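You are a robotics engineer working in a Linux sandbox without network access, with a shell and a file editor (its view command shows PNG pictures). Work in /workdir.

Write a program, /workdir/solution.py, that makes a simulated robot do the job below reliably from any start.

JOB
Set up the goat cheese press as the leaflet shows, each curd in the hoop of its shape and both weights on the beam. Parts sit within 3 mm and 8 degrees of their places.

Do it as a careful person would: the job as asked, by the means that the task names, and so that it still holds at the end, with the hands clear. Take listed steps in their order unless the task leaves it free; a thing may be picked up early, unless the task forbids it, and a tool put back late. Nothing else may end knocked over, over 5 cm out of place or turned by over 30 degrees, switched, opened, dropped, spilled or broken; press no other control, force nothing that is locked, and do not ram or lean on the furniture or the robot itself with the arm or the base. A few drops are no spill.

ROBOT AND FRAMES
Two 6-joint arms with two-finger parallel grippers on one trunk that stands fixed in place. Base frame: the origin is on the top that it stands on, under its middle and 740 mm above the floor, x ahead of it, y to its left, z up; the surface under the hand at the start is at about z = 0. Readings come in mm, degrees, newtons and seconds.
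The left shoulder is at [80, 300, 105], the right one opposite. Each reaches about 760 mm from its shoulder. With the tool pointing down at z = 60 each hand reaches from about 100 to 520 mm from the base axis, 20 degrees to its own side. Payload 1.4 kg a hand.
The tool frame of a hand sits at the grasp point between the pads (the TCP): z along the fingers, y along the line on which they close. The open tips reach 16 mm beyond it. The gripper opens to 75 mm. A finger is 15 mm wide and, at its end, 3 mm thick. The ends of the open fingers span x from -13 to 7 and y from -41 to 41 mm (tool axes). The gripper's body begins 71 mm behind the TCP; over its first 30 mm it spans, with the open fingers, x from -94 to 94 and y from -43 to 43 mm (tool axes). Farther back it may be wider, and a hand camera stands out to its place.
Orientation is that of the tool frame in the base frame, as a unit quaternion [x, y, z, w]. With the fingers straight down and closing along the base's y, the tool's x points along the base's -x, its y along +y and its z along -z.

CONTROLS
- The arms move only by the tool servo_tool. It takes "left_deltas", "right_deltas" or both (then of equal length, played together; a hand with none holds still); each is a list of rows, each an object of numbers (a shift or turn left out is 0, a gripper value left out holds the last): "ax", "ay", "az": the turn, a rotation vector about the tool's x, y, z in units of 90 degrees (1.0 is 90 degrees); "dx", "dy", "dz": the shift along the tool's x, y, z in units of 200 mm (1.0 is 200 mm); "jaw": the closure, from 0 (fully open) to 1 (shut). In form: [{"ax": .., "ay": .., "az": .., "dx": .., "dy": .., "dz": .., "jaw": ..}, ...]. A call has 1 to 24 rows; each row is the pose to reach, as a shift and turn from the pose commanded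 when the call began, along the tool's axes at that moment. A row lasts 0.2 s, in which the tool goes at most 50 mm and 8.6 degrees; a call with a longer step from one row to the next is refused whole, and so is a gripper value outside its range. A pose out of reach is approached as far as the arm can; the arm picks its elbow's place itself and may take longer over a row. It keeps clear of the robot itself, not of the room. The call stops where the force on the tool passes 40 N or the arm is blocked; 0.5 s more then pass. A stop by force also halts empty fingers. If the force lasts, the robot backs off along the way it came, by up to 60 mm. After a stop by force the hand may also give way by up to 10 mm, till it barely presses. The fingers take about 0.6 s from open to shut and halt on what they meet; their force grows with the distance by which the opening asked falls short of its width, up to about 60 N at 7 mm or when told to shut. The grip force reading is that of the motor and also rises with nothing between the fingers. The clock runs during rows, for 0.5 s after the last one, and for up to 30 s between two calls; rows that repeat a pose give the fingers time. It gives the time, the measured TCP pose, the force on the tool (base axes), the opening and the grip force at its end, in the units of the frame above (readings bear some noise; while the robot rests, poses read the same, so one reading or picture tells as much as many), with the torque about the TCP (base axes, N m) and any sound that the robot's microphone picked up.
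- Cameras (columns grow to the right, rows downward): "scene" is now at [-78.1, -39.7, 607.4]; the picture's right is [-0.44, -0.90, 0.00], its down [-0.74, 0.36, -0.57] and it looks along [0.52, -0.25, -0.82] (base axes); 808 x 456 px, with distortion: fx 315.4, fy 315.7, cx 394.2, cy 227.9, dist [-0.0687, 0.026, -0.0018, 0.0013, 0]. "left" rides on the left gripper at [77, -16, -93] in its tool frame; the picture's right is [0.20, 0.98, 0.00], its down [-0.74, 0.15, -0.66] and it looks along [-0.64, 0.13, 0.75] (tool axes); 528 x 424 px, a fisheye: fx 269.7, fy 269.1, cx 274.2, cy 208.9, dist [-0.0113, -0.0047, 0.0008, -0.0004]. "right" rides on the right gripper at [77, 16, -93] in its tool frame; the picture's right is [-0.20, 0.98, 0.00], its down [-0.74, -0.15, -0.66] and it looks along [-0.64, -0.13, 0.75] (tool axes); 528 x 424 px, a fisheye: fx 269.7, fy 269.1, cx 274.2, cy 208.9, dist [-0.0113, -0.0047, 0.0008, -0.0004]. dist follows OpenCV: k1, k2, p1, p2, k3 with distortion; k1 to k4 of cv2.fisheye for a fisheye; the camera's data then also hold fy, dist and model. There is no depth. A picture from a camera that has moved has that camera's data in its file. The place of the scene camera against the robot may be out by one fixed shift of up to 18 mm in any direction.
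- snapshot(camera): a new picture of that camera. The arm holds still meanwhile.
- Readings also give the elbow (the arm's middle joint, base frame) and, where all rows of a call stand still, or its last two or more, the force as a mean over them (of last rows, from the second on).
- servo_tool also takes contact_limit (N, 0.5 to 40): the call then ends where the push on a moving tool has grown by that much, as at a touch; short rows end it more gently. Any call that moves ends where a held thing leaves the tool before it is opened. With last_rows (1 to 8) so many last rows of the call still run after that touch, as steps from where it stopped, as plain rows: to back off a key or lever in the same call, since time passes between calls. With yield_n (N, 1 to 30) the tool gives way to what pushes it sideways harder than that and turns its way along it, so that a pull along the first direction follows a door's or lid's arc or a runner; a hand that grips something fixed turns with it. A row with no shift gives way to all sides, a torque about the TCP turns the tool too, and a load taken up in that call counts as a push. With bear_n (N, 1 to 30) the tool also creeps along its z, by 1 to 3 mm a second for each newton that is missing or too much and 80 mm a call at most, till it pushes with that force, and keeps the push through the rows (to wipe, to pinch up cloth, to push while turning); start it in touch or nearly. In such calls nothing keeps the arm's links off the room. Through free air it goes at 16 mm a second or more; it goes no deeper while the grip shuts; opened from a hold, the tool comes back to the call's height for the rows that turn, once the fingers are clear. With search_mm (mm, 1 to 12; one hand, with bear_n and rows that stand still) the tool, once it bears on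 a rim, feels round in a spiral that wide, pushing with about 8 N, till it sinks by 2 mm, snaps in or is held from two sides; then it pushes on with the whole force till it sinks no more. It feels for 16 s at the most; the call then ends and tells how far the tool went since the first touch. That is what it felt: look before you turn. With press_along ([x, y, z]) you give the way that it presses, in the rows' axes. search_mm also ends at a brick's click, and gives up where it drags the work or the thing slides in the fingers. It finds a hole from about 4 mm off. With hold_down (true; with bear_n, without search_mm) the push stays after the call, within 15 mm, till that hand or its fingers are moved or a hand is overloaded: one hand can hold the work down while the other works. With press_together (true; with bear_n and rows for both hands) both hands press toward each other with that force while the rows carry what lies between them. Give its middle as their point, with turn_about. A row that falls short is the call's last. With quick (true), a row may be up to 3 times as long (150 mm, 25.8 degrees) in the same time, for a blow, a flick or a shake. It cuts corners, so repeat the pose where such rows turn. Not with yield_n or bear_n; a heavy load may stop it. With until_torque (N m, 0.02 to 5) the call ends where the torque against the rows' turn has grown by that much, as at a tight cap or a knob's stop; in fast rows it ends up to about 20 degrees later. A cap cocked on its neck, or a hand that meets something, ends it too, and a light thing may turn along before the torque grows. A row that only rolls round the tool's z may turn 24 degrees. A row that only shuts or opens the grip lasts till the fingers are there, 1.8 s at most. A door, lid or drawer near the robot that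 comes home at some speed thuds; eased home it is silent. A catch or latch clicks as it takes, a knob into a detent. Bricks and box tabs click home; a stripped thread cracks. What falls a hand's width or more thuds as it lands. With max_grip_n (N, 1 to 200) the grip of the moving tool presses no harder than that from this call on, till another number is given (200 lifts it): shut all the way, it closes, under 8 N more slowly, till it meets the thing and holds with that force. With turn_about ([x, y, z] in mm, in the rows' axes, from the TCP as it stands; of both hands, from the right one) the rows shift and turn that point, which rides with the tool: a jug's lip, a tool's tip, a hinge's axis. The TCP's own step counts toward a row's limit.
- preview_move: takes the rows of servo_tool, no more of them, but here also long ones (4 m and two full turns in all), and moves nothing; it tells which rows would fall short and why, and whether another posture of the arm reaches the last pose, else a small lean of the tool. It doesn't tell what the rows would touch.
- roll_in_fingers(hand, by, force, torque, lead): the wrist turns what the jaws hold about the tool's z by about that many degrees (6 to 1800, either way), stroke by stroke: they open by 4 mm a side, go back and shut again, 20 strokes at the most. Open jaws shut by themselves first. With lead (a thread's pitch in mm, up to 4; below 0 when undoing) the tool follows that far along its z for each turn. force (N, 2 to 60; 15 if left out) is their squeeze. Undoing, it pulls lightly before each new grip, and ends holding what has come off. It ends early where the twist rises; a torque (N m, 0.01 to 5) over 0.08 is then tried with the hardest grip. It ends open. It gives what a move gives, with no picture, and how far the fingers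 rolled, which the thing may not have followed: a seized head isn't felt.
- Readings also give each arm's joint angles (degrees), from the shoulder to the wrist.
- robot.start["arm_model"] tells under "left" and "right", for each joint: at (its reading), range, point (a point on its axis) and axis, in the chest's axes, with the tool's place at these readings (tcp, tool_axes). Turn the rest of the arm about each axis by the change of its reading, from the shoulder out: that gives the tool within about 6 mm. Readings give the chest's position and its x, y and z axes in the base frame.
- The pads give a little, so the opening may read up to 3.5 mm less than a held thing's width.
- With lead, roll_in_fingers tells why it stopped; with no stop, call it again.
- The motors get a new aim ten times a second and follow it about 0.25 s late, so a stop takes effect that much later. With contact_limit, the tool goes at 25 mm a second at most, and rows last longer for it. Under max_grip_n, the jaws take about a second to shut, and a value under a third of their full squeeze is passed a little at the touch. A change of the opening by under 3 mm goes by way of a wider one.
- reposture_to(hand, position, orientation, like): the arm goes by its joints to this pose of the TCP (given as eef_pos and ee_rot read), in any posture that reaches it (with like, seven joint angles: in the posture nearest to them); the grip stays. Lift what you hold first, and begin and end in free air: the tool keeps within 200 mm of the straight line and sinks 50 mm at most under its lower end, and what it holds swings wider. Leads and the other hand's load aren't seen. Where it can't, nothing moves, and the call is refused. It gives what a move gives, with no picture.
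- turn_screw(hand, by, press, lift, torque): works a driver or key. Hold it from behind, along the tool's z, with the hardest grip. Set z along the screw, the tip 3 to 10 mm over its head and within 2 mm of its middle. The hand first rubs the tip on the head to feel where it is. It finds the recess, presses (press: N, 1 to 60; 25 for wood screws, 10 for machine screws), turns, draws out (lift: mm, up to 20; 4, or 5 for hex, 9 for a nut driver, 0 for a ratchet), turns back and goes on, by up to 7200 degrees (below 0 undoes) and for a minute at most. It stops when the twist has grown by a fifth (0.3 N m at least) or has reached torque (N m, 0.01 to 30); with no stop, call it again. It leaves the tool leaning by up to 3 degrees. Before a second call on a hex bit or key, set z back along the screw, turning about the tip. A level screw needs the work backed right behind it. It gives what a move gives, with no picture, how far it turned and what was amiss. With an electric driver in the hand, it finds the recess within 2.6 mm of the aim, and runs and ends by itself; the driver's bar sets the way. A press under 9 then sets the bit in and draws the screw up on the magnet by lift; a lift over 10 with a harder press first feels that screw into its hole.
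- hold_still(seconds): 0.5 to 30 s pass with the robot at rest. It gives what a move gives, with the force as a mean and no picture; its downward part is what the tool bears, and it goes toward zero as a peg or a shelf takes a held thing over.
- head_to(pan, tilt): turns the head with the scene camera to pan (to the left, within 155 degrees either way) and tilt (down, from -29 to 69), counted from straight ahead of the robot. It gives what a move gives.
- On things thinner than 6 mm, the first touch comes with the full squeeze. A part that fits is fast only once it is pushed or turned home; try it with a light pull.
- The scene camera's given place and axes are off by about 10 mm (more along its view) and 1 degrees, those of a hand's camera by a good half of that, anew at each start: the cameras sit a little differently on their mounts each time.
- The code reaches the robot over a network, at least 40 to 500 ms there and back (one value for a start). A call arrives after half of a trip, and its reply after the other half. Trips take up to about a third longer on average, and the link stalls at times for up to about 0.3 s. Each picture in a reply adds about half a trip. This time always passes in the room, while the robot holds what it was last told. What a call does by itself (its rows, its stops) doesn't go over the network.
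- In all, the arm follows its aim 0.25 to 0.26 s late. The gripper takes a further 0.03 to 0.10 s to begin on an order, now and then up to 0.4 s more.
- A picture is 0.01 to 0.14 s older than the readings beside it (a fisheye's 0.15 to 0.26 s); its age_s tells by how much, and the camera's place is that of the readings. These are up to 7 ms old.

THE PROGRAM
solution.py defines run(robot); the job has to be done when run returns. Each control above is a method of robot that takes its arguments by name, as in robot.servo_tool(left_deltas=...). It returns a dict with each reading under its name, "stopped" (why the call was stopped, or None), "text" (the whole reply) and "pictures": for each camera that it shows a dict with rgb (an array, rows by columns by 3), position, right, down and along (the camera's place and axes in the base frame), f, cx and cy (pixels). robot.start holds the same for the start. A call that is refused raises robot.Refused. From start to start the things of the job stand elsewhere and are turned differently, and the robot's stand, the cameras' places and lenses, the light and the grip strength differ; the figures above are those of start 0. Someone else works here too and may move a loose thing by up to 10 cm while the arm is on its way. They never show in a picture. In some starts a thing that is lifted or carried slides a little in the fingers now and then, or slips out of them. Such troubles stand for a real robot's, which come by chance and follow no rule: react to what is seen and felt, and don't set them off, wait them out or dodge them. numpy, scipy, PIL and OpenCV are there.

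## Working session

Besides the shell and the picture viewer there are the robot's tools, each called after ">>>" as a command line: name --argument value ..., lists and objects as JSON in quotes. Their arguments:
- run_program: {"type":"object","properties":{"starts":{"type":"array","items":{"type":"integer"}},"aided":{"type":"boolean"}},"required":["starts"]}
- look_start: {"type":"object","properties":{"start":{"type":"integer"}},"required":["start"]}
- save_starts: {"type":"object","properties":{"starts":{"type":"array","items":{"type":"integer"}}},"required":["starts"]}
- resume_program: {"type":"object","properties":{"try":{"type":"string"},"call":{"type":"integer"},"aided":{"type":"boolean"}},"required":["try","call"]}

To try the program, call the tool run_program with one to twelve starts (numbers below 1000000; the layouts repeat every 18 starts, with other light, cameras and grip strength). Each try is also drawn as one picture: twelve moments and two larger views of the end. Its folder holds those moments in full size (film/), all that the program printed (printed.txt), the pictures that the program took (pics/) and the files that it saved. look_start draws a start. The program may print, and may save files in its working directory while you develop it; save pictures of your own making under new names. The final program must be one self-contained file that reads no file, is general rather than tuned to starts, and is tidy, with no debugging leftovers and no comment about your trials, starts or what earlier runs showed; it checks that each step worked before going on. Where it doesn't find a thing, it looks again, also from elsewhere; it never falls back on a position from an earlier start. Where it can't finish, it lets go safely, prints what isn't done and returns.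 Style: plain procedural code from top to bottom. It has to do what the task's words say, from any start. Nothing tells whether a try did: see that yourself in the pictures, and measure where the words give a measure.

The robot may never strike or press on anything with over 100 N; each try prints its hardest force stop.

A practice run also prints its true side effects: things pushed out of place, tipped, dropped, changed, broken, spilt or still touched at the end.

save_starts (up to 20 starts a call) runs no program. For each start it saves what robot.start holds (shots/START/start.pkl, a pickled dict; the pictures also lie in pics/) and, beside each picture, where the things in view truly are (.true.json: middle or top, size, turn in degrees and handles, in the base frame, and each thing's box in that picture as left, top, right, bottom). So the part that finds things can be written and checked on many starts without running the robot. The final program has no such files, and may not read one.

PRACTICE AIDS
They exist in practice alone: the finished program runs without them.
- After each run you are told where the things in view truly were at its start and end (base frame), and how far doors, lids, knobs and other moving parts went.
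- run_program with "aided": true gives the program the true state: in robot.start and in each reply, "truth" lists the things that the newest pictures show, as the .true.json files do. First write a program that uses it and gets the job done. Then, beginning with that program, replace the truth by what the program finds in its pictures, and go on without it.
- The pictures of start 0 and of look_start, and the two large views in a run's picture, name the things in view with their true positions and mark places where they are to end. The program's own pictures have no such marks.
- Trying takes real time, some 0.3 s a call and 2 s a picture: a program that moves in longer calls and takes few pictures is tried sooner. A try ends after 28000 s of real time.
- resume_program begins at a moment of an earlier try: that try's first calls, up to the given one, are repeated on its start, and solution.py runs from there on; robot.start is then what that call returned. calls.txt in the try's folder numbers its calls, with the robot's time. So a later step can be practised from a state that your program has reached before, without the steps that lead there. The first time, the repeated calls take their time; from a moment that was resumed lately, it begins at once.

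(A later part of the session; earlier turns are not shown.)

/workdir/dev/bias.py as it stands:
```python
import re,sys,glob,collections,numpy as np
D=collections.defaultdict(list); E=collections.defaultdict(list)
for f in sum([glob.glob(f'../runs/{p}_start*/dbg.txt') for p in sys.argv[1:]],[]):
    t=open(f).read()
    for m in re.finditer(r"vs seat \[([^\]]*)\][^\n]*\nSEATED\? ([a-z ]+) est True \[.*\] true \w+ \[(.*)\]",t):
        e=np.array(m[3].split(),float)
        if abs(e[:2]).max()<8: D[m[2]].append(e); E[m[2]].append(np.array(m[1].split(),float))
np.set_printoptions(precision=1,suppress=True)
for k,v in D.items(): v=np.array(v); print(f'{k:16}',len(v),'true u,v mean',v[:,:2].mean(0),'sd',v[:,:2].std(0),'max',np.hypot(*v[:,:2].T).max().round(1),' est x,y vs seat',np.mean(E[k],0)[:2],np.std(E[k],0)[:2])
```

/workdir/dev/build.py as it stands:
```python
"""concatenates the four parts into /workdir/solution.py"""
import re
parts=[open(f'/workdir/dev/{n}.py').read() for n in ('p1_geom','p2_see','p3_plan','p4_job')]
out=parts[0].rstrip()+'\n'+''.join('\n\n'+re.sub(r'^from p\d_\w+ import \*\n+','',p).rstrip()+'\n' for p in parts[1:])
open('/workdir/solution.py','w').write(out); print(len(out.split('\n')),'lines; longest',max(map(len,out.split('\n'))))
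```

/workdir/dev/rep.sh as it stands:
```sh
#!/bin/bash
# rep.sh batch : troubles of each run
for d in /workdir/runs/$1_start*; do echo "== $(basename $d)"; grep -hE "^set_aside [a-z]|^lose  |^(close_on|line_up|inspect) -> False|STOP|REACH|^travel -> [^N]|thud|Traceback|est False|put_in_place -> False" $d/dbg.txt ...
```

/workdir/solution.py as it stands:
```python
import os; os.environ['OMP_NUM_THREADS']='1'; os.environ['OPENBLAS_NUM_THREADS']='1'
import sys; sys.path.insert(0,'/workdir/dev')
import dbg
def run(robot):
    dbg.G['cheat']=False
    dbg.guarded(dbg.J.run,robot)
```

>>> run_program --starts '[52,53,54,55,56,57,58,59,60,61,62,63]' --aided true

```text
start 52: the program ran to its end; ended at 940 s after 472 calls; force stops 0; side effects: none; picture: runs/018_start52/film.png
truly, at the start (base frame, mm): cheese press base middle [312.0, -269.0, 76.0], turned -92.0 degrees; whey tray middle [447.0, -96.0, 8.0], turned -90.0 degrees; round drain plate middle [217.0, -57.0, 8.0], turned -87.0 degrees; round cheese hoop middle [142.0, -543.0, 25.0], turned -121.0 degrees; round curd middle [344.0, -726.0, 23.0], turned -84.0 degrees; round follower middle [342.0, 46.0, 20.0], turned -108.0 degrees; oval drain plate middle [158.0, -449.0, 8.0], turned -103.0 degrees; oval cheese hoop middle [243.0, 46.0, 25.0], turned -109.0 degrees; oval curd middle [429.0, -728.0, 23.0], turned -100.0 degrees; oval follower middle [328.0, -584.0, 20.0], turned -97.0 degrees; square drain plate middle [339.0, -41.0, 8.0], turned -86.0 degrees; square cheese hoop middle [285.0, -480.0, 25.0], turned -89.0 degrees; square curd middle [259.0, -724.0, 23.0], turned -87.0 degrees; square follower middle [311.0, 173.0, 20.0], turned -81.0 degrees; press beam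 middle [460.0, -457.0, 20.0], turned -85.0 degrees; iron weight middle [450.0, 109.0, 16.0], turned -56.0 degrees
truly, at the end (base frame, mm): cheese press base middle [258.0, -264.0, 76.0], turned -92.0 degrees; whey tray middle [257.0, -265.0, 29.0], turned -92.0 degrees; round drain plate middle [260.0, -187.0, 33.0], turned 166.0 degrees; round cheese hoop middle [260.0, -187.0, 58.0], turned -77.0 degrees; round follower middle [261.0, -186.0, 91.0], turned -129.0 degrees; oval drain plate middle [258.0, -266.0, 33.0], turned 87.0 degrees; oval cheese hoop middle [258.0, -266.0, 58.0], turned -93.0 degrees; oval follower middle [258.0, -266.0, 91.0], turned -93.0 degrees; square drain plate middle [255.0, -343.0, 33.0], turned 179.0 degrees; square cheese hoop middle [256.0, -343.0, 58.0], turned -1.0 degrees; square follower middle [256.0, -343.0, 91.0], turned 179.0 degrees; press beam middle [258.0, -264.0, 131.0], turned 88.0 degrees; iron weight middle [257.0, -308.0, 142.0], turned -109.0 degrees; iron weight middle [258.0, -219.0, 142.0], turned -58.0 degrees; cheese press leaflet middle [633.0, -98.0, 133.0], turned -87.0 degrees
real 1783 sim 939.5 calls 472 looks 127

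start 53: the program ran to its end; ended at 1052 s after 548 calls; force stops 0; side effects: none; picture: runs/018_start53/film.png
truly, at the start (base frame, mm): cheese press base middle [282.0, -291.0, 76.0], turned -82.0 degrees; whey tray middle [453.0, -115.0, 8.0], turned -89.0 degrees; round drain plate middle [150.0, -102.0, 8.0], turned -100.0 degrees; round cheese hoop middle [274.0, -597.0, 25.0], turned -72.0 degrees; round curd middle [278.0, -750.0, 23.0], turned -66.0 degrees; round follower middle [336.0, 45.0, 20.0], turned -81.0 degrees; oval drain plate middle [187.0, -538.0, 8.0], turned -99.0 degrees; oval cheese hoop middle [162.0, 23.0, 25.0], turned -69.0 degrees; oval curd middle [359.0, -725.0, 23.0], turned -82.0 degrees; oval follower middle [371.0, -601.0, 20.0], turned -87.0 degrees; square drain plate middle [346.0, -49.0, 8.0], turned -92.0 degrees; square cheese hoop middle [377.0, -515.0, 25.0], turned -113.0 degrees; square curd middle [197.0, -774.0, 23.0], turned -69.0 degrees; square follower middle [292.0, 180.0, 20.0], turned -65.0 degrees; press beam middle [468.0, -467.0, 20.0], turned -95.0 degrees; iron weight middle [477.0, 63.0, 16.0], turned -87.0 degrees
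truly, at the end (base frame, mm): cheese press base middle [282.0, -291.0, 76.0], turned -82.0 degrees; whey tray middle [281.0, -290.0, 29.0], turned -82.0 degrees; round drain plate middle [270.0, -214.0, 33.0], turned -165.0 degrees; round cheese hoop middle [270.0, -214.0, 58.0], turned -47.0 degrees; round follower middle [270.0, -214.0, 91.0], turned -103.0 degrees; oval drain plate middle [281.0, -291.0, 33.0], turned -81.0 degrees; oval cheese hoop middle [281.0, -291.0, 58.0], turned 99.0 degrees; oval follower middle [281.0, -291.0, 91.0], turned -81.0 degrees; square drain plate middle [293.0, -368.0, 33.0], turned -171.0 degrees; square cheese hoop middle [293.0, -368.0, 58.0], turned 99.0 degrees; square follower middle [293.0, -368.0, 91.0], turned -172.0 degrees; press beam middle [282.0, -291.0, 131.0], turned -82.0 degrees; iron weight middle [276.0, -246.0, 142.0], turned -132.0 degrees; iron weight middle [288.0, -336.0, 142.0], turned -69.0 degrees; cheese press leaflet middle [648.0, -66.0, 133.0], turned -84.0 degrees
FAILED TRY round plate call 103
FAILED TRY first weight call 496
real 1953 sim 1052.1 calls 548 looks 144

start 54: the program ran to its end; ended at 991 s after 502 calls; force stops 0; side effects: none; picture: runs/018_start54/film.png
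truly, at the start (base frame, mm): cheese press base middle [310.0, -290.0, 76.0], turned -96.0 degrees; whey tray middle [452.0, -115.0, 8.0], turned -89.0 degrees; round drain plate middle [244.0, -54.0, 8.0], turned -67.0 degrees; round cheese hoop middle [137.0, -471.0, 25.0], turned -114.0 degrees; round curd middle [317.0, -724.0, 23.0], turned -87.0 degrees; round follower middle [337.0, 66.0, 20.0], turned -71.0 degrees; oval drain plate middle [239.0, -512.0, 8.0], turned -73.0 degrees; oval cheese hoop middle [231.0, 61.0, 25.0], turned -82.0 degrees; oval curd middle [402.0, -730.0, 23.0], turned -103.0 degrees; oval follower middle [352.0, -586.0, 20.0], turned -73.0 degrees; square drain plate middle [355.0, -68.0, 8.0], turned -84.0 degrees; square cheese hoop middle [357.0, -502.0, 25.0], turned -96.0 degrees; square curd middle [232.0, -719.0, 23.0], turned -90.0 degrees; square follower middle [316.0, 176.0, 20.0], turned -109.0 degrees; press beam middle [436.0, -454.0, 20.0], turned -87.0 degrees; iron weight middle [459.0, 63.0, 16.0], turned -102.0 degrees
truly, at the end (base frame, mm): cheese press base middle [245.0, -266.0, 76.0], turned -110.0 degrees; whey tray middle [245.0, -266.0, 29.0], turned -110.0 degrees; round drain plate middle [271.0, -193.0, 33.0], turned 173.0 degrees; round cheese hoop middle [271.0, -193.0, 58.0], turned -96.0 degrees; round follower middle [271.0, -193.0, 91.0], turned -115.0 degrees; oval drain plate middle [244.0, -267.0, 33.0], turned 71.0 degrees; oval cheese hoop middle [244.0, -267.0, 58.0], turned -110.0 degrees; oval follower middle [243.0, -267.0, 91.0], turned 70.0 degrees; square drain plate middle [219.0, -340.0, 33.0], turned 161.0 degrees; square cheese hoop middle [219.0, -340.0, 58.0], turned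 71.0 degrees; square follower middle [219.0, -340.0, 91.0], turned 160.0 degrees; press beam middle [246.0, -267.0, 131.0], turned 70.0 degrees; iron weight middle [260.0, -225.0, 142.0], turned -113.0 degrees; iron weight middle [231.0, -311.0, 142.0], turned -106.0 degrees; cheese press leaflet middle [690.0, -133.0, 133.0], turned -90.0 degrees
real 1855 sim 991.2 calls 502 looks 129

start 55: the program ran to its end; ended at 906 s after 489 calls; force stops 0; side effects: none; picture: runs/018_start55/film.png
truly, at the start (base frame, mm): cheese press base middle [279.0, -271.0, 76.0], turned -85.0 degrees; whey tray middle [450.0, -101.0, 8.0], turned -87.0 degrees; round drain plate middle [257.0, -45.0, 8.0], turned -85.0 degrees; round cheese hoop middle [255.0, -622.0, 25.0], turned -103.0 degrees; round curd middle [437.0, -707.0, 23.0], turned -77.0 degrees; round follower middle [263.0, 81.0, 20.0], turned -96.0 degrees; oval drain plate middle [161.0, -508.0, 8.0], turned -79.0 degrees; oval cheese hoop middle [187.0, 33.0, 25.0], turned -88.0 degrees; oval curd middle [522.0, -698.0, 23.0], turned -93.0 degrees; oval follower middle [334.0, -601.0, 20.0], turned -99.0 degrees; square drain plate middle [340.0, -38.0, 8.0], turned -90.0 degrees; square cheese hoop middle [311.0, -522.0, 25.0], turned -82.0 degrees; square follower middle [271.0, 173.0, 20.0], turned -118.0 degrees; press beam middle [439.0, -421.0, 20.0], turned -92.0 degrees; iron weight middle [444.0, 95.0, 16.0], turned -56.0 degrees; iron weight middle [527.0, -440.0, 16.0], turned -62.0 degrees
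truly, at the end (base frame, mm): cheese press base middle [279.0, -271.0, 76.0], turned -85.0 degrees; whey tray middle [279.0, -271.0, 29.0], turned -85.0 degrees; round drain plate middle [272.0, -193.0, 33.0], turned -177.0 degrees; round cheese hoop middle [272.0, -193.0, 58.0], turned -105.0 degrees; round follower middle [272.0, -193.0, 91.0], turned -133.0 degrees; oval drain plate middle [279.0, -272.0, 33.0], turned -86.0 degrees; oval cheese hoop middle [279.0, -272.0, 58.0], turned -86.0 degrees; oval follower middle [279.0, -273.0, 91.0], turned -86.0 degrees; square drain plate middle [285.0, -349.0, 33.0], turned -176.0 degrees; square cheese hoop middle [285.0, -349.0, 58.0], turned 94.0 degrees; square follower middle [286.0, -348.0, 91.0], turned -176.0 degrees; press beam middle [280.0, -272.0, 131.0], turned 95.0 degrees; iron weight middle [283.0, -317.0, 142.0], turned -109.0 degrees; iron weight middle [276.0, -227.0, 142.0], turned -23.0 degrees; cheese press leaflet middle [648.0, -56.0, 133.0], turned -98.0 degrees
FAILED TRY round follower call 343
real 1780 sim 905.6 calls 489 looks 131

start 56: the program ran to its end; ended at 908 s after 504 calls; force stops 0; side effects: none; picture: runs/018_start56/film.png
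truly, at the start (base frame, mm): cheese press base middle [317.0, -296.0, 76.0], turned -90.0 degrees; whey tray middle [455.0, -119.0, 8.0], turned -93.0 degrees; round drain plate middle [159.0, -110.0, 8.0], turned -97.0 degrees; round cheese hoop middle [199.0, -617.0, 25.0], turned -51.0 degrees; round follower middle [265.0, 51.0, 20.0], turned -90.0 degrees; oval drain plate middle [187.0, -435.0, 8.0], turned -78.0 degrees; oval cheese hoop middle [176.0, 62.0, 25.0], turned -108.0 degrees; oval curd middle [497.0, -751.0, 23.0], turned -111.0 degrees; oval follower middle [325.0, -608.0, 20.0], turned -82.0 degrees; square drain plate middle [337.0, -60.0, 8.0], turned -91.0 degrees; square cheese hoop middle [330.0, -511.0, 25.0], turned -76.0 degrees; square follower middle [369.0, 117.0, 20.0], turned -88.0 degrees; press beam middle [443.0, -437.0, 20.0], turned -84.0 degrees; iron weight middle [467.0, 111.0, 16.0], turned -104.0 degrees; iron weight middle [560.0, -409.0, 16.0], turned -114.0 degrees; curd board middle [414.0, -734.0, 4.0], turned -102.0 degrees
truly, at the end (base frame, mm): cheese press base middle [317.0, -296.0, 76.0], turned -90.0 degrees; whey tray middle [316.0, -296.0, 29.0], turned -90.0 degrees; round drain plate middle [317.0, -218.0, 33.0], turned 154.0 degrees; round cheese hoop middle [317.0, -218.0, 58.0], turned -20.0 degrees; round follower middle [317.0, -218.0, 91.0], turned -135.0 degrees; oval drain plate middle [315.0, -297.0, 33.0], turned 90.0 degrees; oval cheese hoop middle [316.0, -297.0, 58.0], turned -90.0 degrees; oval follower middle [316.0, -297.0, 91.0], turned -90.0 degrees; square drain plate middle [315.0, -374.0, 33.0], turned 180.0 degrees; square cheese hoop middle [316.0, -374.0, 58.0], turned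 -1.0 degrees; square follower middle [316.0, -374.0, 91.0], turned 180.0 degrees; press beam middle [317.0, -296.0, 131.0], turned -90.0 degrees; iron weight middle [317.0, -342.0, 142.0], turned -169.0 degrees; iron weight middle [316.0, -251.0, 142.0], turned -80.0 degrees; cheese press leaflet middle [660.0, -120.0, 133.0], turned -82.0 degrees
real 1771 sim 907.9 calls 504 looks 132

start 57: the program ran to its end; ended at 1127 s after 526 calls; force stops 0; side effects: none; picture: runs/018_start57/film.png
truly, at the start (base frame, mm): cheese press base middle [308.0, -272.0, 76.0], turned -92.0 degrees; whey tray middle [456.0, -132.0, 8.0], turned -97.0 degrees; round drain plate middle [177.0, -150.0, 8.0], turned -58.0 degrees; round cheese hoop middle [183.0, -558.0, 25.0], turned -97.0 degrees; round curd middle [305.0, -734.0, 23.0], turned -75.0 degrees; round follower middle [346.0, 34.0, 20.0], turned -103.0 degrees; oval drain plate middle [163.0, -464.0, 8.0], turned -79.0 degrees; oval cheese hoop middle [231.0, 56.0, 25.0], turned -127.0 degrees; oval curd middle [389.0, -722.0, 23.0], turned -91.0 degrees; oval follower middle [256.0, -590.0, 20.0], turned -103.0 degrees; square drain plate middle [347.0, -53.0, 8.0], turned -82.0 degrees; square cheese hoop middle [341.0, -501.0, 25.0], turned -70.0 degrees; square curd middle [221.0, -745.0, 23.0], turned -78.0 degrees; square follower middle [355.0, 154.0, 20.0], turned -106.0 degrees; press beam middle [453.0, -485.0, 20.0], turned -81.0 degrees; iron weight middle [441.0, 96.0, 16.0], turned -72.0 degrees
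truly, at the end (base frame, mm): cheese press base middle [308.0, -272.0, 76.0], turned -92.0 degrees; whey tray middle [308.0, -272.0, 29.0], turned -92.0 degrees; round drain plate middle [310.0, -194.0, 33.0], turned -147.0 degrees; round cheese hoop middle [311.0, -194.0, 58.0], turned -61.0 degrees; round follower middle [311.0, -194.0, 91.0], turned -132.0 degrees; oval drain plate middle [307.0, -274.0, 33.0], turned 89.0 degrees; oval cheese hoop middle [307.0, -274.0, 58.0], turned -92.0 degrees; oval follower middle [308.0, -273.0, 91.0], turned -92.0 degrees; square drain plate middle [305.0, -351.0, 33.0], turned 178.0 degrees; square cheese hoop middle [305.0, -351.0, 58.0], turned -2.0 degrees; square follower middle [306.0, -351.0, 91.0], turned 178.0 degrees; press beam middle [308.0, -272.0, 131.0], turned 88.0 degrees; iron weight middle [307.0, -317.0, 142.0], turned -112.0 degrees; iron weight middle [309.0, -228.0, 142.0], turned -64.0 degrees; cheese press leaflet middle [648.0, -122.0, 133.0], turned -93.0 degrees
FAILED TRY beam call 434
real 2110 sim 1126.6 calls 526 looks 139

start 58: the program ran to its end; ended at 865 s after 459 calls; force stops 0; side effects: none; picture: runs/018_start58/film.png
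truly, at the start (base frame, mm): cheese press base middle [280.0, -291.0, 76.0], turned -84.0 degrees; whey tray middle [465.0, -113.0, 8.0], turned -88.0 degrees; round drain plate middle [237.0, -60.0, 8.0], turned -85.0 degrees; round cheese hoop middle [193.0, -632.0, 25.0], turned -66.0 degrees; round curd middle [436.0, -726.0, 23.0], turned -78.0 degrees; round follower middle [348.0, 51.0, 20.0], turned -58.0 degrees; oval drain plate middle [257.0, -508.0, 8.0], turned -98.0 degrees; oval cheese hoop middle [152.0, -48.0, 25.0], turned -108.0 degrees; oval curd middle [521.0, -719.0, 23.0], turned -94.0 degrees; oval follower middle [331.0, -612.0, 20.0], turned -98.0 degrees; square drain plate middle [355.0, -56.0, 8.0], turned -79.0 degrees; square cheese hoop middle [340.0, -516.0, 25.0], turned -61.0 degrees; square follower middle [360.0, 131.0, 20.0], turned -80.0 degrees; press beam middle [431.0, -456.0, 20.0], turned -94.0 degrees; iron weight middle [458.0, 93.0, 16.0], turned -77.0 degrees; iron weight middle [541.0, -432.0, 16.0], turned -81.0 degrees
truly, at the end (base frame, mm): cheese press base middle [280.0, -291.0, 76.0], turned -84.0 degrees; whey tray middle [279.0, -291.0, 29.0], turned -83.0 degrees; round drain plate middle [270.0, -214.0, 33.0], turned 178.0 degrees; round cheese hoop middle [271.0, -214.0, 58.0], turned -29.0 degrees; round follower middle [271.0, -214.0, 91.0], turned -88.0 degrees; oval drain plate middle [279.0, -292.0, 33.0], turned -83.0 degrees; oval cheese hoop middle [280.0, -293.0, 58.0], turned 97.0 degrees; oval follower middle [281.0, -292.0, 91.0], turned -83.0 degrees; square drain plate middle [288.0, -368.0, 33.0], turned -173.0 degrees; square cheese hoop middle [288.0, -369.0, 58.0], turned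 7.0 degrees; square follower middle [288.0, -369.0, 91.0], turned -173.0 degrees; press beam middle [280.0, -291.0, 131.0], turned -83.0 degrees; iron weight middle [286.0, -336.0, 142.0], turned -132.0 degrees; iron weight middle [275.0, -246.0, 142.0], turned -65.0 degrees; cheese press leaflet middle [660.0, -77.0, 133.0], turned -87.0 degrees
FAILED TRY square follower call 290
real 1734 sim 864.5 calls 459 looks 128

start 59: the program ran to its end; ended at 920 s after 482 calls; force stops 0; side effects: none; picture: runs/018_start59/film.png
truly, at the start (base frame, mm): cheese press base middle [235.0, -276.0, 76.0], turned -77.0 degrees; whey tray middle [430.0, -152.0, 8.0], turned -95.0 degrees; round drain plate middle [212.0, -60.0, 8.0], turned -86.0 degrees; round cheese hoop middle [196.0, -599.0, 25.0], turned -81.0 degrees; round curd middle [207.0, -708.0, 23.0], turned -76.0 degrees; round follower middle [236.0, 32.0, 20.0], turned -69.0 degrees; oval drain plate middle [120.0, -527.0, 8.0], turned -83.0 degrees; oval cheese hoop middle [122.0, 6.0, 25.0], turned -73.0 degrees; oval curd middle [291.0, -697.0, 23.0], turned -92.0 degrees; oval follower middle [313.0, -597.0, 20.0], turned -77.0 degrees; square drain plate middle [300.0, -55.0, 8.0], turned -99.0 degrees; square cheese hoop middle [237.0, -513.0, 25.0], turned -73.0 degrees; square curd middle [123.0, -718.0, 23.0], turned -79.0 degrees; square follower middle [305.0, 133.0, 20.0], turned -114.0 degrees; press beam middle [407.0, -467.0, 20.0], turned -88.0 degrees; iron weight middle [423.0, 82.0, 16.0], turned -120.0 degrees
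truly, at the end (base frame, mm): cheese press base middle [235.0, -276.0, 76.0], turned -77.0 degrees; whey tray middle [233.0, -276.0, 29.0], turned -77.0 degrees; round drain plate middle [216.0, -200.0, 33.0], turned -179.0 degrees; round cheese hoop middle [216.0, -200.0, 58.0], turned -36.0 degrees; round follower middle [216.0, -199.0, 91.0], turned -103.0 degrees; oval drain plate middle [234.0, -276.0, 33.0], turned -77.0 degrees; oval cheese hoop middle [234.0, -277.0, 58.0], turned 102.0 degrees; oval follower middle [233.0, -277.0, 91.0], turned -77.0 degrees; square drain plate middle [251.0, -352.0, 33.0], turned -78.0 degrees; square cheese hoop middle [252.0, -352.0, 58.0], turned 102.0 degrees; square follower middle [252.0, -353.0, 91.0], turned -168.0 degrees; press beam middle [235.0, -275.0, 131.0], turned -77.0 degrees; iron weight middle [245.0, -320.0, 142.0], turned -161.0 degrees; iron weight middle [225.0, -231.0, 142.0], turned -2.0 degrees; cheese press leaflet middle [638.0, -65.0, 133.0], turned -91.0 degrees
real 1789 sim 919.9 calls 482 looks 128

start 60: the program ran to its end; ended at 909 s after 486 calls; force stops 0; side effects: none; picture: runs/018_start60/film.png
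truly, at the start (base frame, mm): cheese press base middle [266.0, -283.0, 76.0], turned -86.0 degrees; whey tray middle [451.0, -84.0, 8.0], turned -87.0 degrees; round drain plate middle [186.0, -48.0, 8.0], turned -77.0 degrees; round cheese hoop middle [150.0, -607.0, 25.0], turned -106.0 degrees; round curd middle [379.0, -727.0, 23.0], turned -88.0 degrees; round follower middle [348.0, 35.0, 20.0], turned -83.0 degrees; oval drain plate middle [224.0, -505.0, 8.0], turned -95.0 degrees; oval cheese hoop middle [263.0, 51.0, 25.0], turned -128.0 degrees; oval curd middle [463.0, -735.0, 23.0], turned -104.0 degrees; oval follower middle [346.0, -617.0, 20.0], turned -79.0 degrees; square drain plate middle [343.0, -57.0, 8.0], turned -85.0 degrees; square cheese hoop middle [355.0, -488.0, 25.0], turned -85.0 degrees; square curd middle [294.0, -720.0, 23.0], turned -91.0 degrees; square follower middle [319.0, 147.0, 20.0], turned -63.0 degrees; press beam middle [440.0, -422.0, 20.0], turned -85.0 degrees; iron weight middle [434.0, 95.0, 16.0], turned -99.0 degrees
truly, at the end (base frame, mm): cheese press base middle [266.0, -283.0, 76.0], turned -86.0 degrees; whey tray middle [265.0, -283.0, 29.0], turned -86.0 degrees; round drain plate middle [260.0, -204.0, 33.0], turned 161.0 degrees; round cheese hoop middle [261.0, -205.0, 58.0], turned -61.0 degrees; round follower middle [260.0, -206.0, 91.0], turned -106.0 degrees; oval drain plate middle [265.0, -285.0, 33.0], turned 94.0 degrees; oval cheese hoop middle [265.0, -285.0, 58.0], turned -86.0 degrees; oval follower middle [265.0, -285.0, 91.0], turned -86.0 degrees; square drain plate middle [271.0, -361.0, 33.0], turned -176.0 degrees; square cheese hoop middle [271.0, -360.0, 58.0], turned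 4.0 degrees; square follower middle [272.0, -361.0, 91.0], turned -176.0 degrees; press beam middle [267.0, -284.0, 131.0], turned 94.0 degrees; iron weight middle [270.0, -330.0, 142.0], turned -155.0 degrees; iron weight middle [264.0, -239.0, 142.0], turned -59.0 degrees; cheese press leaflet middle [654.0, -10.0, 133.0], turned -92.0 degrees
real 1786 sim 909.1 calls 486 looks 126

start 61: the program ran to its end; ended at 927 s after 504 calls; force stops 0; side effects: none; picture: runs/018_start61/film.png
truly, at the start (base frame, mm): cheese press base middle [279.0, -285.0, 76.0], turned -101.0 degrees; whey tray middle [458.0, -166.0, 8.0], turned -92.0 degrees; round drain plate middle [218.0, -62.0, 8.0], turned -94.0 degrees; round cheese hoop middle [200.0, -628.0, 25.0], turned -87.0 degrees; round curd middle [428.0, -733.0, 23.0], turned -69.0 degrees; round follower middle [243.0, 58.0, 20.0], turned -90.0 degrees; oval drain plate middle [252.0, -512.0, 8.0], turned -80.0 degrees; oval cheese hoop middle [165.0, 41.0, 25.0], turned -101.0 degrees; oval curd middle [510.0, -711.0, 23.0], turned -85.0 degrees; oval follower middle [335.0, -608.0, 20.0], turned -97.0 degrees; square drain plate middle [356.0, -46.0, 8.0], turned -88.0 degrees; square cheese hoop middle [328.0, -511.0, 25.0], turned -86.0 degrees; square follower middle [306.0, 152.0, 20.0], turned -114.0 degrees; press beam middle [423.0, -477.0, 20.0], turned -90.0 degrees; iron weight middle [468.0, 59.0, 16.0], turned -76.0 degrees; iron weight middle [532.0, -455.0, 16.0], turned -122.0 degrees
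truly, at the end (base frame, mm): cheese press base middle [286.0, -232.0, 76.0], turned -101.0 degrees; whey tray middle [286.0, -231.0, 29.0], turned -101.0 degrees; round drain plate middle [300.0, -155.0, 33.0], turned 79.0 degrees; round cheese hoop middle [301.0, -156.0, 58.0], turned -56.0 degrees; round follower middle [301.0, -156.0, 91.0], turned -149.0 degrees; oval drain plate middle [286.0, -233.0, 33.0], turned 79.0 degrees; oval cheese hoop middle [286.0, -233.0, 58.0], turned -101.0 degrees; oval follower middle [287.0, -232.0, 91.0], turned -101.0 degrees; square drain plate middle [271.0, -308.0, 33.0], turned 170.0 degrees; square cheese hoop middle [271.0, -309.0, 58.0], turned -10.0 degrees; square follower middle [272.0, -309.0, 91.0], turned 170.0 degrees; press beam middle [286.0, -232.0, 131.0], turned 79.0 degrees; iron weight middle [278.0, -275.0, 142.0], turned -119.0 degrees; iron weight middle [294.0, -189.0, 142.0], turned -85.0 degrees; cheese press leaflet middle [661.0, -36.0, 133.0], turned -93.0 degrees
real 1825 sim 926.5 calls 504 looks 132

start 62: the program ran to its end; ended at 891 s after 500 calls; force stops 0; side effects: none; picture: runs/018_start62/film.png
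truly, at the start (base frame, mm): cheese press base middle [269.0, -282.0, 76.0], turned -100.0 degrees; whey tray middle [461.0, -130.0, 8.0], turned -99.0 degrees; round drain plate middle [176.0, -45.0, 8.0], turned -49.0 degrees; round cheese hoop middle [238.0, -599.0, 25.0], turned -91.0 degrees; round curd middle [329.0, -733.0, 23.0], turned -62.0 degrees; round follower middle [355.0, 47.0, 20.0], turned -74.0 degrees; oval drain plate middle [213.0, -508.0, 8.0], turned -110.0 degrees; oval cheese hoop middle [255.0, 61.0, 25.0], turned -85.0 degrees; oval curd middle [408.0, -703.0, 23.0], turned -78.0 degrees; oval follower middle [305.0, -597.0, 20.0], turned -93.0 degrees; square drain plate middle [342.0, -40.0, 8.0], turned -86.0 degrees; square cheese hoop middle [328.0, -502.0, 25.0], turned -87.0 degrees; square curd middle [250.0, -764.0, 23.0], turned -65.0 degrees; square follower middle [295.0, 181.0, 20.0], turned -57.0 degrees; press beam middle [442.0, -459.0, 20.0], turned -95.0 degrees; iron weight middle [521.0, 72.0, 16.0], turned -86.0 degrees
truly, at the end (base frame, mm): cheese press base middle [269.0, -282.0, 76.0], turned -100.0 degrees; whey tray middle [268.0, -283.0, 29.0], turned -100.0 degrees; round drain plate middle [281.0, -206.0, 33.0], turned -164.0 degrees; round cheese hoop middle [281.0, -206.0, 58.0], turned -90.0 degrees; round follower middle [282.0, -206.0, 91.0], turned -106.0 degrees; oval drain plate middle [268.0, -285.0, 33.0], turned -100.0 degrees; oval cheese hoop middle [267.0, -284.0, 58.0], turned -100.0 degrees; oval follower middle [267.0, -284.0, 91.0], turned -100.0 degrees; square drain plate middle [255.0, -360.0, 33.0], turned 170.0 degrees; square cheese hoop middle [254.0, -359.0, 58.0],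 turned -9.0 degrees; square follower middle [254.0, -359.0, 91.0], turned -100.0 degrees; press beam middle [269.0, -283.0, 131.0], turned 80.0 degrees; iron weight middle [263.0, -328.0, 142.0], turned -141.0 degrees; iron weight middle [276.0, -239.0, 142.0], turned -59.0 degrees; cheese press leaflet middle [672.0, -43.0, 133.0], turned -88.0 degrees
FAILED TRY round plate call 107
real 1760 sim 891.1 calls 500 looks 136

start 63: the program ran to its end; ended at 813 s after 482 calls; force stops 0; side effects: none; picture: runs/018_start63/film.png
truly, at the start (base frame, mm): cheese press base middle [301.0, -296.0, 76.0], turned -92.0 degrees; whey tray middle [453.0, -115.0, 8.0], turned -89.0 degrees; round drain plate middle [237.0, -85.0, 8.0], turned -74.0 degrees; round cheese hoop middle [195.0, -604.0, 25.0], turned -97.0 degrees; round curd middle [284.0, -734.0, 23.0], turned -93.0 degrees; round follower middle [351.0, 53.0, 20.0], turned -82.0 degrees; oval drain plate middle [157.0, -496.0, 8.0], turned -90.0 degrees; oval cheese hoop middle [183.0, 70.0, 25.0], turned -79.0 degrees; oval curd middle [367.0, -750.0, 23.0], turned -109.0 degrees; oval follower middle [353.0, -602.0, 20.0], turned -114.0 degrees; square drain plate middle [346.0, -44.0, 8.0], turned -78.0 degrees; square cheese hoop middle [274.0, -511.0, 25.0], turned -97.0 degrees; square curd middle [200.0, -719.0, 23.0], turned -96.0 degrees; square follower middle [375.0, 134.0, 20.0], turned -57.0 degrees; press beam middle [476.0, -418.0, 20.0], turned -93.0 degrees; iron weight middle [472.0, 90.0, 16.0], turned -65.0 degrees
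truly, at the end (base frame, mm): cheese press base middle [301.0, -296.0, 76.0], turned -92.0 degrees; whey tray middle [300.0, -296.0, 29.0], turned -92.0 degrees; round drain plate middle [302.0, -219.0, 33.0], turned -164.0 degrees; round cheese hoop middle [303.0, -218.0, 58.0], turned -69.0 degrees; round follower middle [303.0, -219.0, 91.0], turned -117.0 degrees; oval drain plate middle [300.0, -297.0, 33.0], turned -92.0 degrees; oval cheese hoop middle [300.0, -297.0, 58.0], turned -91.0 degrees; oval follower middle [301.0, -297.0, 91.0], turned -91.0 degrees; square drain plate middle [298.0, -374.0, 33.0], turned 178.0 degrees; square cheese hoop middle [298.0, -374.0, 58.0], turned -3.0 degrees; square follower middle [299.0, -374.0, 91.0], turned -93.0 degrees; press beam middle [301.0, -297.0, 131.0], turned 88.0 degrees; iron weight middle [303.0, -251.0, 142.0], turned -95.0 degrees; iron weight middle [300.0, -342.0, 142.0], turned -103.0 degrees; cheese press leaflet middle [626.0, -125.0, 133.0], turned -88.0 degrees
FAILED TRY tray call 22
real 1653 sim 813.1 calls 482 looks 130
```

```bash
cd /workdir/dev; python3 build.py; ./rep.sh 018 10; OMP_NUM_THREADS=1 python3 bias.py 018
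```

```text
1827 lines; longest 120
== 018_start52
  #469 t935 13r 59.8mm   -> [269.4 -308.2 197.5]  op 62.6 0.1  REACH: row 7 (row 7: joint 4 at its end (1 is at the shoulder); short by 8.0 mm and 6.0
  #470 t936 8r 28.1mm   -> [269.2 -308.3 196.7]  op 62.6 0.1  REACH: row 1 (row 1: joint 4 at its end (1 is at the shoulder); short by 3.0 mm and 2.0 
travel -> fell short
== 018_start53
close_on -> False
put_in_place -> False
  #493 t942 22r 193.6mm   -> [382.2 -63.6 86.4]  op 0.0 41.1 STOP stopped in row 22 : the held thing left the tool
travel -> stopped in row 22 : the held thing left the tool
lose  (call 493, real 1742s)
put_in_place -> False
== 018_start54
  #435 t880 10r 63.5mm   -> [242.2 -278.8 179.6]  op 57.4 0.0  REACH: row 2 (row 2: joint 4 at its end (1 is at the shoulder); short by 7.0 mm and 1.0
  #436 t881 9r 58.9mm   -> [242.3 -278.8 179.6]  op 57.4 0.1  REACH: row 1 (row 1: joint 4 at its end (1 is at the shoulder); short by 8.0 mm and 0.0 
travel -> fell short
  #463 t931 12r 64.1mm   -> [273.1 -232.5 197.3]  op 62.6 0.0  REACH: row 6 (row 6: joint 4 at its end (1 is at the shoulder); short by 10.0 mm and 7.
  #464 t932 9r 37.6mm   -> [273.6 -232.7 197.4]  op 62.6 0.0  REACH: row 1 (row 1: joint 4 at its end (1 is at the shoulder); short by 4.0 mm and 2.0 
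travel -> fell short
  #499 t986 9r 61.5mm   -> [234.8 -311.8 191.6]  op 61.7 0.0  REACH: row 3 (row 3: joint 4 at its end (1 is at the shoulder); short by 8.0 mm and 4.0 
  #500 t987 8r 48.1mm   -> [235.1 -311.9 191.2]  op 61.7 0.1  REACH: row 1 (row 1: joint 4 at its end (1 is at the shoulder); short by 5.0 mm and 2.0 
travel -> fell short
== 018_start55
  #340 t643 18r 171.3mm   -> [269.4 54.8 56.7]  op 0.0 4.4 STOP stopped in row 8 : the held thing left the tool
travel -> stopped in row 8 : the held thing left the tool
lose  (call 340, real 1285s)
put_in_place -> False
  #429 t802 8r 50.6mm   -> [276.8 -277.6 172.0]  op 57.5 0.0  REACH: row 1 (row 1: joint 4 at its end (1 is at the shoulder); short by 5.0 mm and 0.0 
  #430 t803 8r 46.3mm   -> [276.8 -277.6 172.0]  op 57.5 0.1  REACH: row 1 (row 1: joint 4 at its end (1 is at the shoulder); short by 9.0 mm and 0.0 
travel -> fell short
  #457 t850 11r 57.1mm   -> [274.6 -234.4 194.4]  op 62.7 0.1  REACH: row 3 (row 3: joint 4 at its end (1 is at the shoulder); short by 3.0 mm and 2.0
  #458 t851 10r 45.6mm   -> [275.9 -234.4 193.4]  op 62.7 0.0  REACH: row 1 (row 1: joint 4 at its end (1 is at the shoulder); short by 3.0 mm and 2.0
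travel -> fell short
== 018_start56
== 018_start57
put_in_place -> False
== 018_start58
put_in_place -> False
  #432 t811 11r 53.2mm   -> [280.0 -253.0 200.9]  op 62.6 0.0  REACH: row 4 (row 4: joint 4 at its end (1 is at the shoulder); short by 4.0 mm and 3.0
  #433 t812 10r 33.7mm   -> [280.5 -253.2 201.6]  op 62.6 0.0  REACH: row 1 (row 1: joint 4 at its end (1 is at the shoulder); short by 10.0 mm and 0.
travel -> fell short
  #456 t859 15r 59.1mm   -> [295.3 -330.4 205.8]  op 62.2 0.0  REACH: row 7 (row 7: joint 4 at its end (1 is at the shoulder); short by 4.0 mm and 4.0
  #457 t860 11r 31.5mm   -> [295.4 -330.4 205.8]  op 62.2 0.1  REACH: row 1 (row 1: joint 4 at its end (1 is at the shoulder); short by 9.0 mm and 0.0
travel -> fell short
== 018_start59
  #424 t814 8r 55.4mm   -> [236.7 -273.4 172.8]  op 57.4 0.1  REACH: row 1 (row 1: joint 4 at its end (1 is at the shoulder); short by 6.0 mm and 0.0 
  #425 t815 8r 52.6mm   -> [236.4 -274.0 173.5]  op 57.4 0.1  REACH: row 1 (row 1: joint 4 at its end (1 is at the shoulder); short by 7.0 mm and 0.0 
travel -> fell short
  #450 t861 11r 56.9mm   -> [228.3 -236.4 194.8]  op 62.5 0.0  REACH: row 4 (row 4: joint 4 at its end (1 is at the shoulder); short by 10.0 mm and 7.
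  #451 t862 9r 44.1mm   -> [229.2 -236.8 193.7]  op 62.5 0.0  REACH: row 1 (row 1: joint 4 at its end (1 is at the shoulder); short by 4.0 mm and 2.0 
travel -> fell short
  #479 t914 13r 60.8mm   -> [250.4 -325.4 201.4]  op 62.7 0.1  REACH: row 5 (row 5: joint 4 at its end (1 is at the shoulder); short by 3.0 mm and 2.0
  #480 t915 11r 36.5mm   -> [250.4 -325.4 201.4]  op 62.7 0.0  REACH: row 1 (row 1: joint 4 at its end (1 is at the shoulder); short by 11.0 mm and 0.
travel -> fell short
== 018_start60
  #427 t806 8r 56.7mm   -> [266.2 -288.9 176.6]  op 57.8 0.1  REACH: row 1 (row 1: joint 4 at its end (1 is at the shoulder); short by 5.0 mm and 0.0 
  #428 t807 7r 52.4mm   -> [266.3 -288.9 176.6]  op 57.8 0.1  REACH: row 1 (row 1: joint 4 at its end (1 is at the shoulder); short by 11.0 mm and 0.0
travel -> fell short
  #453 t852 11r 52.3mm   -> [268.8 -242.9 197.4]  op 62.2 0.1  REACH: row 4 (row 4: joint 4 at its end (1 is at the shoulder); short by 5.0 mm and 4.0
  #454 t853 9r 36.0mm   -> [269.2 -242.7 197.2]  op 62.2 0.1  REACH: row 1 (row 1: joint 4 at its end (1 is at the shoulder); short by 4.0 mm and 2.0 
travel -> fell short
  #483 t903 13r 56.8mm   -> [275.8 -337.1 202.3]  op 62.0 0.1  REACH: row 6 (row 6: joint 4 at its end (1 is at the shoulder); short by 6.0 mm and 5.0
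  #484 t904 10r 30.1mm   -> [275.7 -337.0 202.1]  op 62.0 0.1  REACH: row 1 (row 1: joint 4 at its end (1 is at the shoulder); short by 10.0 mm and 0.
travel -> fell short
== 018_start61
== 018_start62
set_aside round plate (call 101, real 441s)
put_in_place -> False
== 018_start63
put_in_place -> False
tray             12 true u,v mean [-0.  -0.6] sd [0.6 0.5] max 1.4  est x,y vs seat [-0.6  0. ] [0.5 0.5]
square plate     12 true u,v mean [ 0.1 -0.4] sd [0.6 0.7] max 2.0  est x,y vs seat [-0.2  0.1] [0.5 0.5]
round plate      12 true u,v mean [-0.3 -0.8] sd [0.7 0.8] max 1.9  est x,y vs seat [-0.4  0.1] [0.2 0.3]
oval plate       12 true u,v mean [-0. -1.] sd [0.8 0.5] max 2.7  est x,y vs seat [-0.5 -0.1] [0.5 0.5]
square hoop      12 true u,v mean [-0.1 -0.5] sd [0.6 0.7] max 2.0  est x,y vs seat [-0.4  0.5] [0.6 0.4]
round hoop       12 true u,v mean [ 0.2 -0.9] sd [0.7 0.8] max 2.2  est x,y vs seat [-0.3 -0.4] [0.3 0.3]
oval hoop        12 true u,v mean [ 0.4 -0.7] sd [0.9 0.6] max 2.2  est x,y vs seat [-0.3 -0.1] [0.6 0.5]
square curd      12 true u,v mean [-0.2 -0.8] sd [0.9 0.9] max 3.0  est x,y vs seat [-0.4  0.4] [0.6 0.7]
round curd       12 true u,v mean [ 0.1 -0.4] sd [0.5 0.8] max 1.9  est x,y vs seat [-0.  -0.1] [0.4 0.4]
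oval curd        12 true u,v mean [ 0.5 -0.4] sd [0.9 0.7] max 2.0  est x,y vs seat [-0.2 -0.1] [0.6 0.4]
square follower  12 true u,v mean [ 0.2 -0.1] sd [0.6 0.8] max 2.0  est x,y vs seat [ 0.3 -0.2] [0.4 0.3]
round follower   12 true u,v mean [ 0.1 -0.6] sd [0.7 0.7] max 2.0  est x,y vs seat [-0.1  0.1] [0.4 0.4]
oval follower    12 true u,v mean [ 0.2 -1. ] sd [0.7 0.8] max 2.3  est x,y vs seat [-0.3  0.1] [0.6 0.4]
beam             12 true u,v mean [ 0.3 -0.1] sd [0.7 0.5] max 2.0  est x,y vs seat [0.1 0.3] [0.6 0.4]
first weight     8 true u,v mean [-0.  -0.3] sd [0.8 0.9] max 1.6  est x,y vs seat [-0.   0.2] [0.4 0.6]
second weight    12 true u,v mean [0.4 0.5] sd [1.  0.6] max 2.5  est x,y vs seat [ 0.4 -0.4] [0.5 0.6]
```

```bash
cd /workdir/dev; cat bias.py; cat lg.sh; for s in "53 round.plate" "57 beam" "58 square.follower" "62 round.plate" "63 tray"; do set -- $s; echo "=== $1 $2"; awk "/^put_in_place $2/{f=1} f{print} /^put_in_place -> False/{if(f)exit}" ../runs/018_start$1/dbg.txt | grep -vE '^  #|^travel' | cut -c1-170 | head -24; done
```

```text
import re,sys,glob,collections,numpy as np
D=collections.defaultdict(list); E=collections.defaultdict(list)
for f in sum([glob.glob(f'../runs/{p}_start*/dbg.txt') for p in sys.argv[1:]],[]):
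    t=open(f).read()
    for m in re.finditer(r"vs seat \[([^\]]*)\][^\n]*\nSEATED\? ([a-z ]+) est True \[.*\] true \w+ \[(.*)\]",t):
        e=np.array(m[3].split(),float)
        if abs(e[:2]).max()<8: D[m[2]].append(e); E[m[2]].append(np.array(m[1].split(),float))
np.set_printoptions(precision=1,suppress=True)
for k,v in D.items(): v=np.array(v); print(f'{k:16}',len(v),'true u,v mean',v[:,:2].mean(0),'sd',v[:,:2].std(0),'max',np.hypot(*v[:,:2].T).max().round(1),' est x,y vs seat',np.mean(E[k],0)[:2],np.std(E[k],0)[:2])
#!/bin/bash
# lg.sh run 'from-pattern' nlines [all]
awk -v pat="$2" '$0~pat{p=1} p' /workdir/runs/$1/dbg.txt | if [ -n "$4" ]; then cat; else grep -vE "^travel  \(|^travel -> None|^  #[0-9]+ t[0-9]+ [0-9]+r [0-9.]+mm   ->.*[0-9] $"; fi | sed -e "s/{'max_grip_n': \([0-9]*\)}/g\1/; s/{'contact_limit': [0-9]*}/cl/; s/\(0\.[0-9][0-9][0-9]\)[0-9]*/\1/; s/stopped in row \([0-9]*\) (right hand): the force on the tool changed.*/touch r\1/; s/ play \[[^]]*\]//; s/(the readings are.*//" | cut -c1-175 | head -$3
=== 53 round.plate
put_in_place round plate (call 96, real 395s)
pick_up round plate (call 96, real 395s)
 L27 tra77/1 bas92/6 oh!62/2 rp100/1   play [0.4 0.1 -0.3] tool [143.0 -108.7 62.4]
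close_on round plate (call 99, real 406s)
 L28 bas84/1 tra77/0 rp!0/0  MISSING {'round plate'} play [0.4 0.1 0.0] tool [143.8 -106.6 29.1]
close_on -> False
pick_up -> False
put_in_place -> False
=== 57 beam
put_in_place beam (call 431, real 1684s)
pick_up beam (call 431, real 1684s)
 L114 bea!20/7 fw100/1 bas96/3 boa100/0  MISSING {'beam'} play [0.6 0.3 0.0] tool [466.5 -477.6 55.8]
pick_up -> False
put_in_place -> False
=== 58 square.follower
put_in_place square follower (call 287, real 1101s)
pick_up square follower (call 287, real 1101s)
 L80 sf!0/0 sw96/3 rf83/1 lea100/1  MISSING {'square follower'} play [0.6 -0.8 0.2] tool [352.9 107.7 72.2]
pick_up -> False
put_in_place -> False
=== 62 round.plate
put_in_place round plate (call 86, real 404s)
pick_up round plate (call 86, real 404s)
 L27 bas87/3 tra73/0 oh88/2 rp100/2   play [0.5 0.3 -0.3] tool [171.3 -46.0 60.1]
close_on round plate (call 90, real 418s)
 L28 bas86/2 rp98/2 tra+62/1 oh96/1   play [0.8 0.2 0.2] tool [171.8 -45.2 28.8]
close_on -> True
 L29 bas87/1 tra78/4 rp94/1 oh100/1   play [0.5 -0.3 -0.1] tool [172.8 -44.4 36.1]
    rp vs seat [-103.6 156.5 -13.3] [0.1 0.0] inhand [0.1 -0.0 23.4]  | truth z [12.0, 27.0] tilt 0 err [-1.1 -0.6 1.0 -0.6]
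pick_up -> True
set_in_seat round plate (call 101, real 441s)
set_in_seat -> False
set_aside round plate (call 101, real 441s)
 L30 tra+53/21 bas71/12 rp96/0   play [0.1 1.2 -0.8] tool [158.5 -126.2 42.6]
    rp vs seat [-119.4 78.4 -6.7] [0.1 0.0] inhand [0.1 -0.0 23.4] [0.1 0.1 -0.0] | truth z [18.0, 33.0] tilt 0 err [-1.4 0.5 1.6 -0.6]
set_aside -> None
 L31 tra94/1 bas88/10 rp100/4   play [0.5 0.6 -0.6] tool [160.0 -127.5 62.2]
put_in_place -> False
=== 63 tray
put_in_place tray (call 18, real 146s)
pick_up tray (call 18, real 146s)
 L8 tra!13/3 bas92/3 oh96/2 rp100/0 sp100/0  MISSING {'tray'} play [-0.0 -0.3 -0.1] tool [407.2 -117.9 61.4]
pick_up -> False
put_in_place -> False
```

```bash
cd /workdir/dev; cat > bias2.py <<'EOF'
import re,sys,glob,collections,numpy as np
D=collections.defaultdict(list)
num=lambda s:np.array(s.split(),float)
for f in sum([glob.glob(f'../runs/{p}_start*/dbg.txt') for p in sys.argv[1:]],[]):
    for blk in open(f).read().split('\nput_in_place ')[1:]:
        if blk.startswith('->') or 'set_in_seat -> True' not in blk or 'SEATED?' not in blk: continue
        name=blk.split(' (')[0]; k=name.split()[-1]
        a,b=blk.rsplit('line_up -> True',1); b,c=b.split('set_in_seat -> True',1)
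        def last(t):
            m=re.findall(r"vs seat \[([^\]]*)\].*?(?:err \[([^\]]*)\])?\n",t)
            return (num(m[-1][0])[:2], num(m[-1][1])[:2] if m[-1][1] else np.array([np.nan]*2))
        try: r=np.r_[last(a+'\n')+last(b+'\n')+last(c+'\n')]
        except Exception as e: continue
        if np.nanmax(np.abs(r))<8: D[k].append(r)
np.set_printoptions(precision=1,suppress=True,linewidth=200)
print('cols: lineup est xy, err xy | descended est, err | inspected est, err')
for k,v in D.items(): print(f'{k:9}',len(v),np.nanmean(v,0),'\n            ',np.nanstd(v,0))
EOF
python3 bias2.py 017 018; grep -n "def err" -A12 t_see.py
```

```text
cols: lineup est xy, err xy | descended est, err | inspected est, err
tray      24 [-0.1  0.   0.4  0.2 -0.1 -0.   0.4  0.1 -0.5 -0.1 -0.1  0.1] 
             [0.4 0.4 0.4 0.7 0.6 0.5 0.5 0.4 0.5 0.5 0.3 0.5]
plate     72 [-0.1 -0.   0.2 -0.2 -0.2 -0.3  0.1 -0.3 -0.3 -0.  -0.1  0. ] 
             [0.4 0.4 1.1 0.6 0.4 0.5 1.  0.7 0.5 0.5 1.1 0.4]
hoop      72 [-0.1  0.1 -0.1  0.1 -0.3 -0.1 -0.1  0.1 -0.3 -0.  -0.1  0.1] 
             [0.4 0.4 1.1 0.6 0.5 0.4 1.1 0.6 0.5 0.5 1.1 0.5]
curd      72 [ 0.1  0.1  0.1  0.2 -0.4  0.   0.   0.2 -0.2  0.  -0.   0.2] 
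             [0.4 0.4 1.1 0.5 0.6 0.5 1.1 0.5 0.6 0.5 1.  0.5]
follower  72 [ 0.   0.  -0.2  0.3  0.2 -0.1 -0.1  0.3 -0.1 -0.1  0.1  0.2] 
             [0.4 0.4 1.1 0.4 0.7 0.4 1.1 0.4 0.5 0.4 1.  0.4]
beam      24 [-0.1 -0.   0.1  0.3  0.1  0.2  0.3  0.2  0.2  0.3  0.3  0.4] 
             [0.4 0.3 0.5 0.5 0.7 0.7 0.5 0.5 0.6 0.5 0.4 0.5]
weight    30 [ 0.1 -0.   0.5  0.4  0.9 -0.1  0.3  0.5  0.5 -0.1  0.2  0.3] 
             [0.4 0.3 0.8 0.5 0.6 0.6 0.9 0.4 0.6 0.6 0.8 0.4]
15:def err(W,n,truth):
16-    ts=[t for t in truth if t['name']==TN[n]]
17-    if not ts: return None
18-    T=part_pose(W,n); c=T[:3,3]+T[:3,2]*MODELS[n]['height']/2; t=min(ts,key=lambda t:np.hypot(*(c[:2]-t['centre'][:2]))); sy=MODELS[n]['symmetry']
19-    return np.r_[c-t['centre'],wrap(yaw_of(T)-t['yaw']*DEG,sy)/DEG if sy else 0]
20-def fresh(s):
21-    W=dict(arm=read_arm(s),cal=CAL_MEAN.copy(),load=0.,play=np.zeros(6),reading=read_pose(s),opening=s['right_opening'],poses={},held=None,missing=set(),dropped=set(),failed=[],seated=set())
22-    W['given mount']=W['mount']=inverse(W['reading'])@view_of(s['pictures']['right'])['given']
23-    d=np.zeros(STATE_SIZE); d[CAL]=CAL_SPREAD; d[PLAY]=PLAY_SPREAD; W['cov']=np.diag(d**2); return W
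24-
25-def short(n): return ''.join(w[0] for w in n.split()) if ' ' in n else n[:3]
26-if __name__=='__main__':
27-  for i in eval(sys.argv[1]):
```

```bash
cd /workdir/dev; cat moved.py; OMP_NUM_THREADS=1 python3 moved.py 018 2>&1 | head -60
```

```text
import sys,glob,pickle,numpy as np
for d in sorted(sum([glob.glob(f'../runs/{b}_start*') for b in sys.argv[1:]],[])):
    last={}; ev=[]
    for f in sorted(glob.glob(d+'/look_*.pkl')):
        L=pickle.load(open(f,'rb'))
        for t in L['truth'] or []:
            k=t['name']
            if 'weight' in k: k+=str(t['centre'][1]>-150) if t['centre'][2]<20 else 'up'
            c=np.array(t['centre'])
            if k in last and np.linalg.norm((c-last[k])[:2])>12 and abs(c[2]-last[k][2])<2 and (t['foot_top_z'][0]<10 ): ev.append((f[-7:-4],k,last[k][:2].round().tolist(),c[:2].round().tolist(),L['pre']['held']))
            last[k]=c
    print(d,ev)
../runs/018_start52 []
../runs/018_start53 [('028', 'round drain plate', [150.0, -102.0], [70.0, -52.0], None), ('129', 'iron weightTrue', [477.0, 63.0], [399.0, -40.0], None)]
../runs/018_start54 [('002', 'cheese press base', [310.0, -290.0], [281.0, -277.0], None), ('003', 'cheese press base', [281.0, -277.0], [245.0, -266.0], None)]
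../runs/018_start55 []
../runs/018_start56 []
../runs/018_start57 [('114', 'press beam', [453.0, -485.0], [506.0, -518.0], None), ('133', 'iron weightup', [558.0, -447.0], [433.0, 87.0], 'second weight')]
../runs/018_start58 [('080', 'square follower', [360.0, 131.0], [450.0, 163.0], None)]
../runs/018_start59 []
../runs/018_start60 []
../runs/018_start61 [('002', 'cheese press base', [279.0, -285.0], [286.0, -232.0], None)]
../runs/018_start62 [('131', 'iron weightTrue', [521.0, 72.0], [506.0, 60.0], 'second weight')]
../runs/018_start63 [('008', 'whey tray', [453.0, -115.0], [440.0, -88.0], None)]
```

```bash
cd /workdir; python3 dev/build.py 2>/dev/null || (cd dev; python3 build.py); grep -nE "open\(|pickle|truth|print\(|import |start [0-9]|trial|earlier|TODO|debug" solution.py; python3 -c "import ast;ast.parse(open('solution.py').read())"; md5sum solution.py old3/solution_018.py
```

```text
1827 lines; longest 120
7:import cv2
8:import numpy as np
9:from scipy.spatial import ConvexHull
10:from scipy.spatial.transform import Rotation
1826:        print('Not done:', ', '.join(left))
6b578a29c20bd20b4cb5fc36ad07ab5c  solution.py
6b578a29c20bd20b4cb5fc36ad07ab5c  old3/solution_018.py
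```

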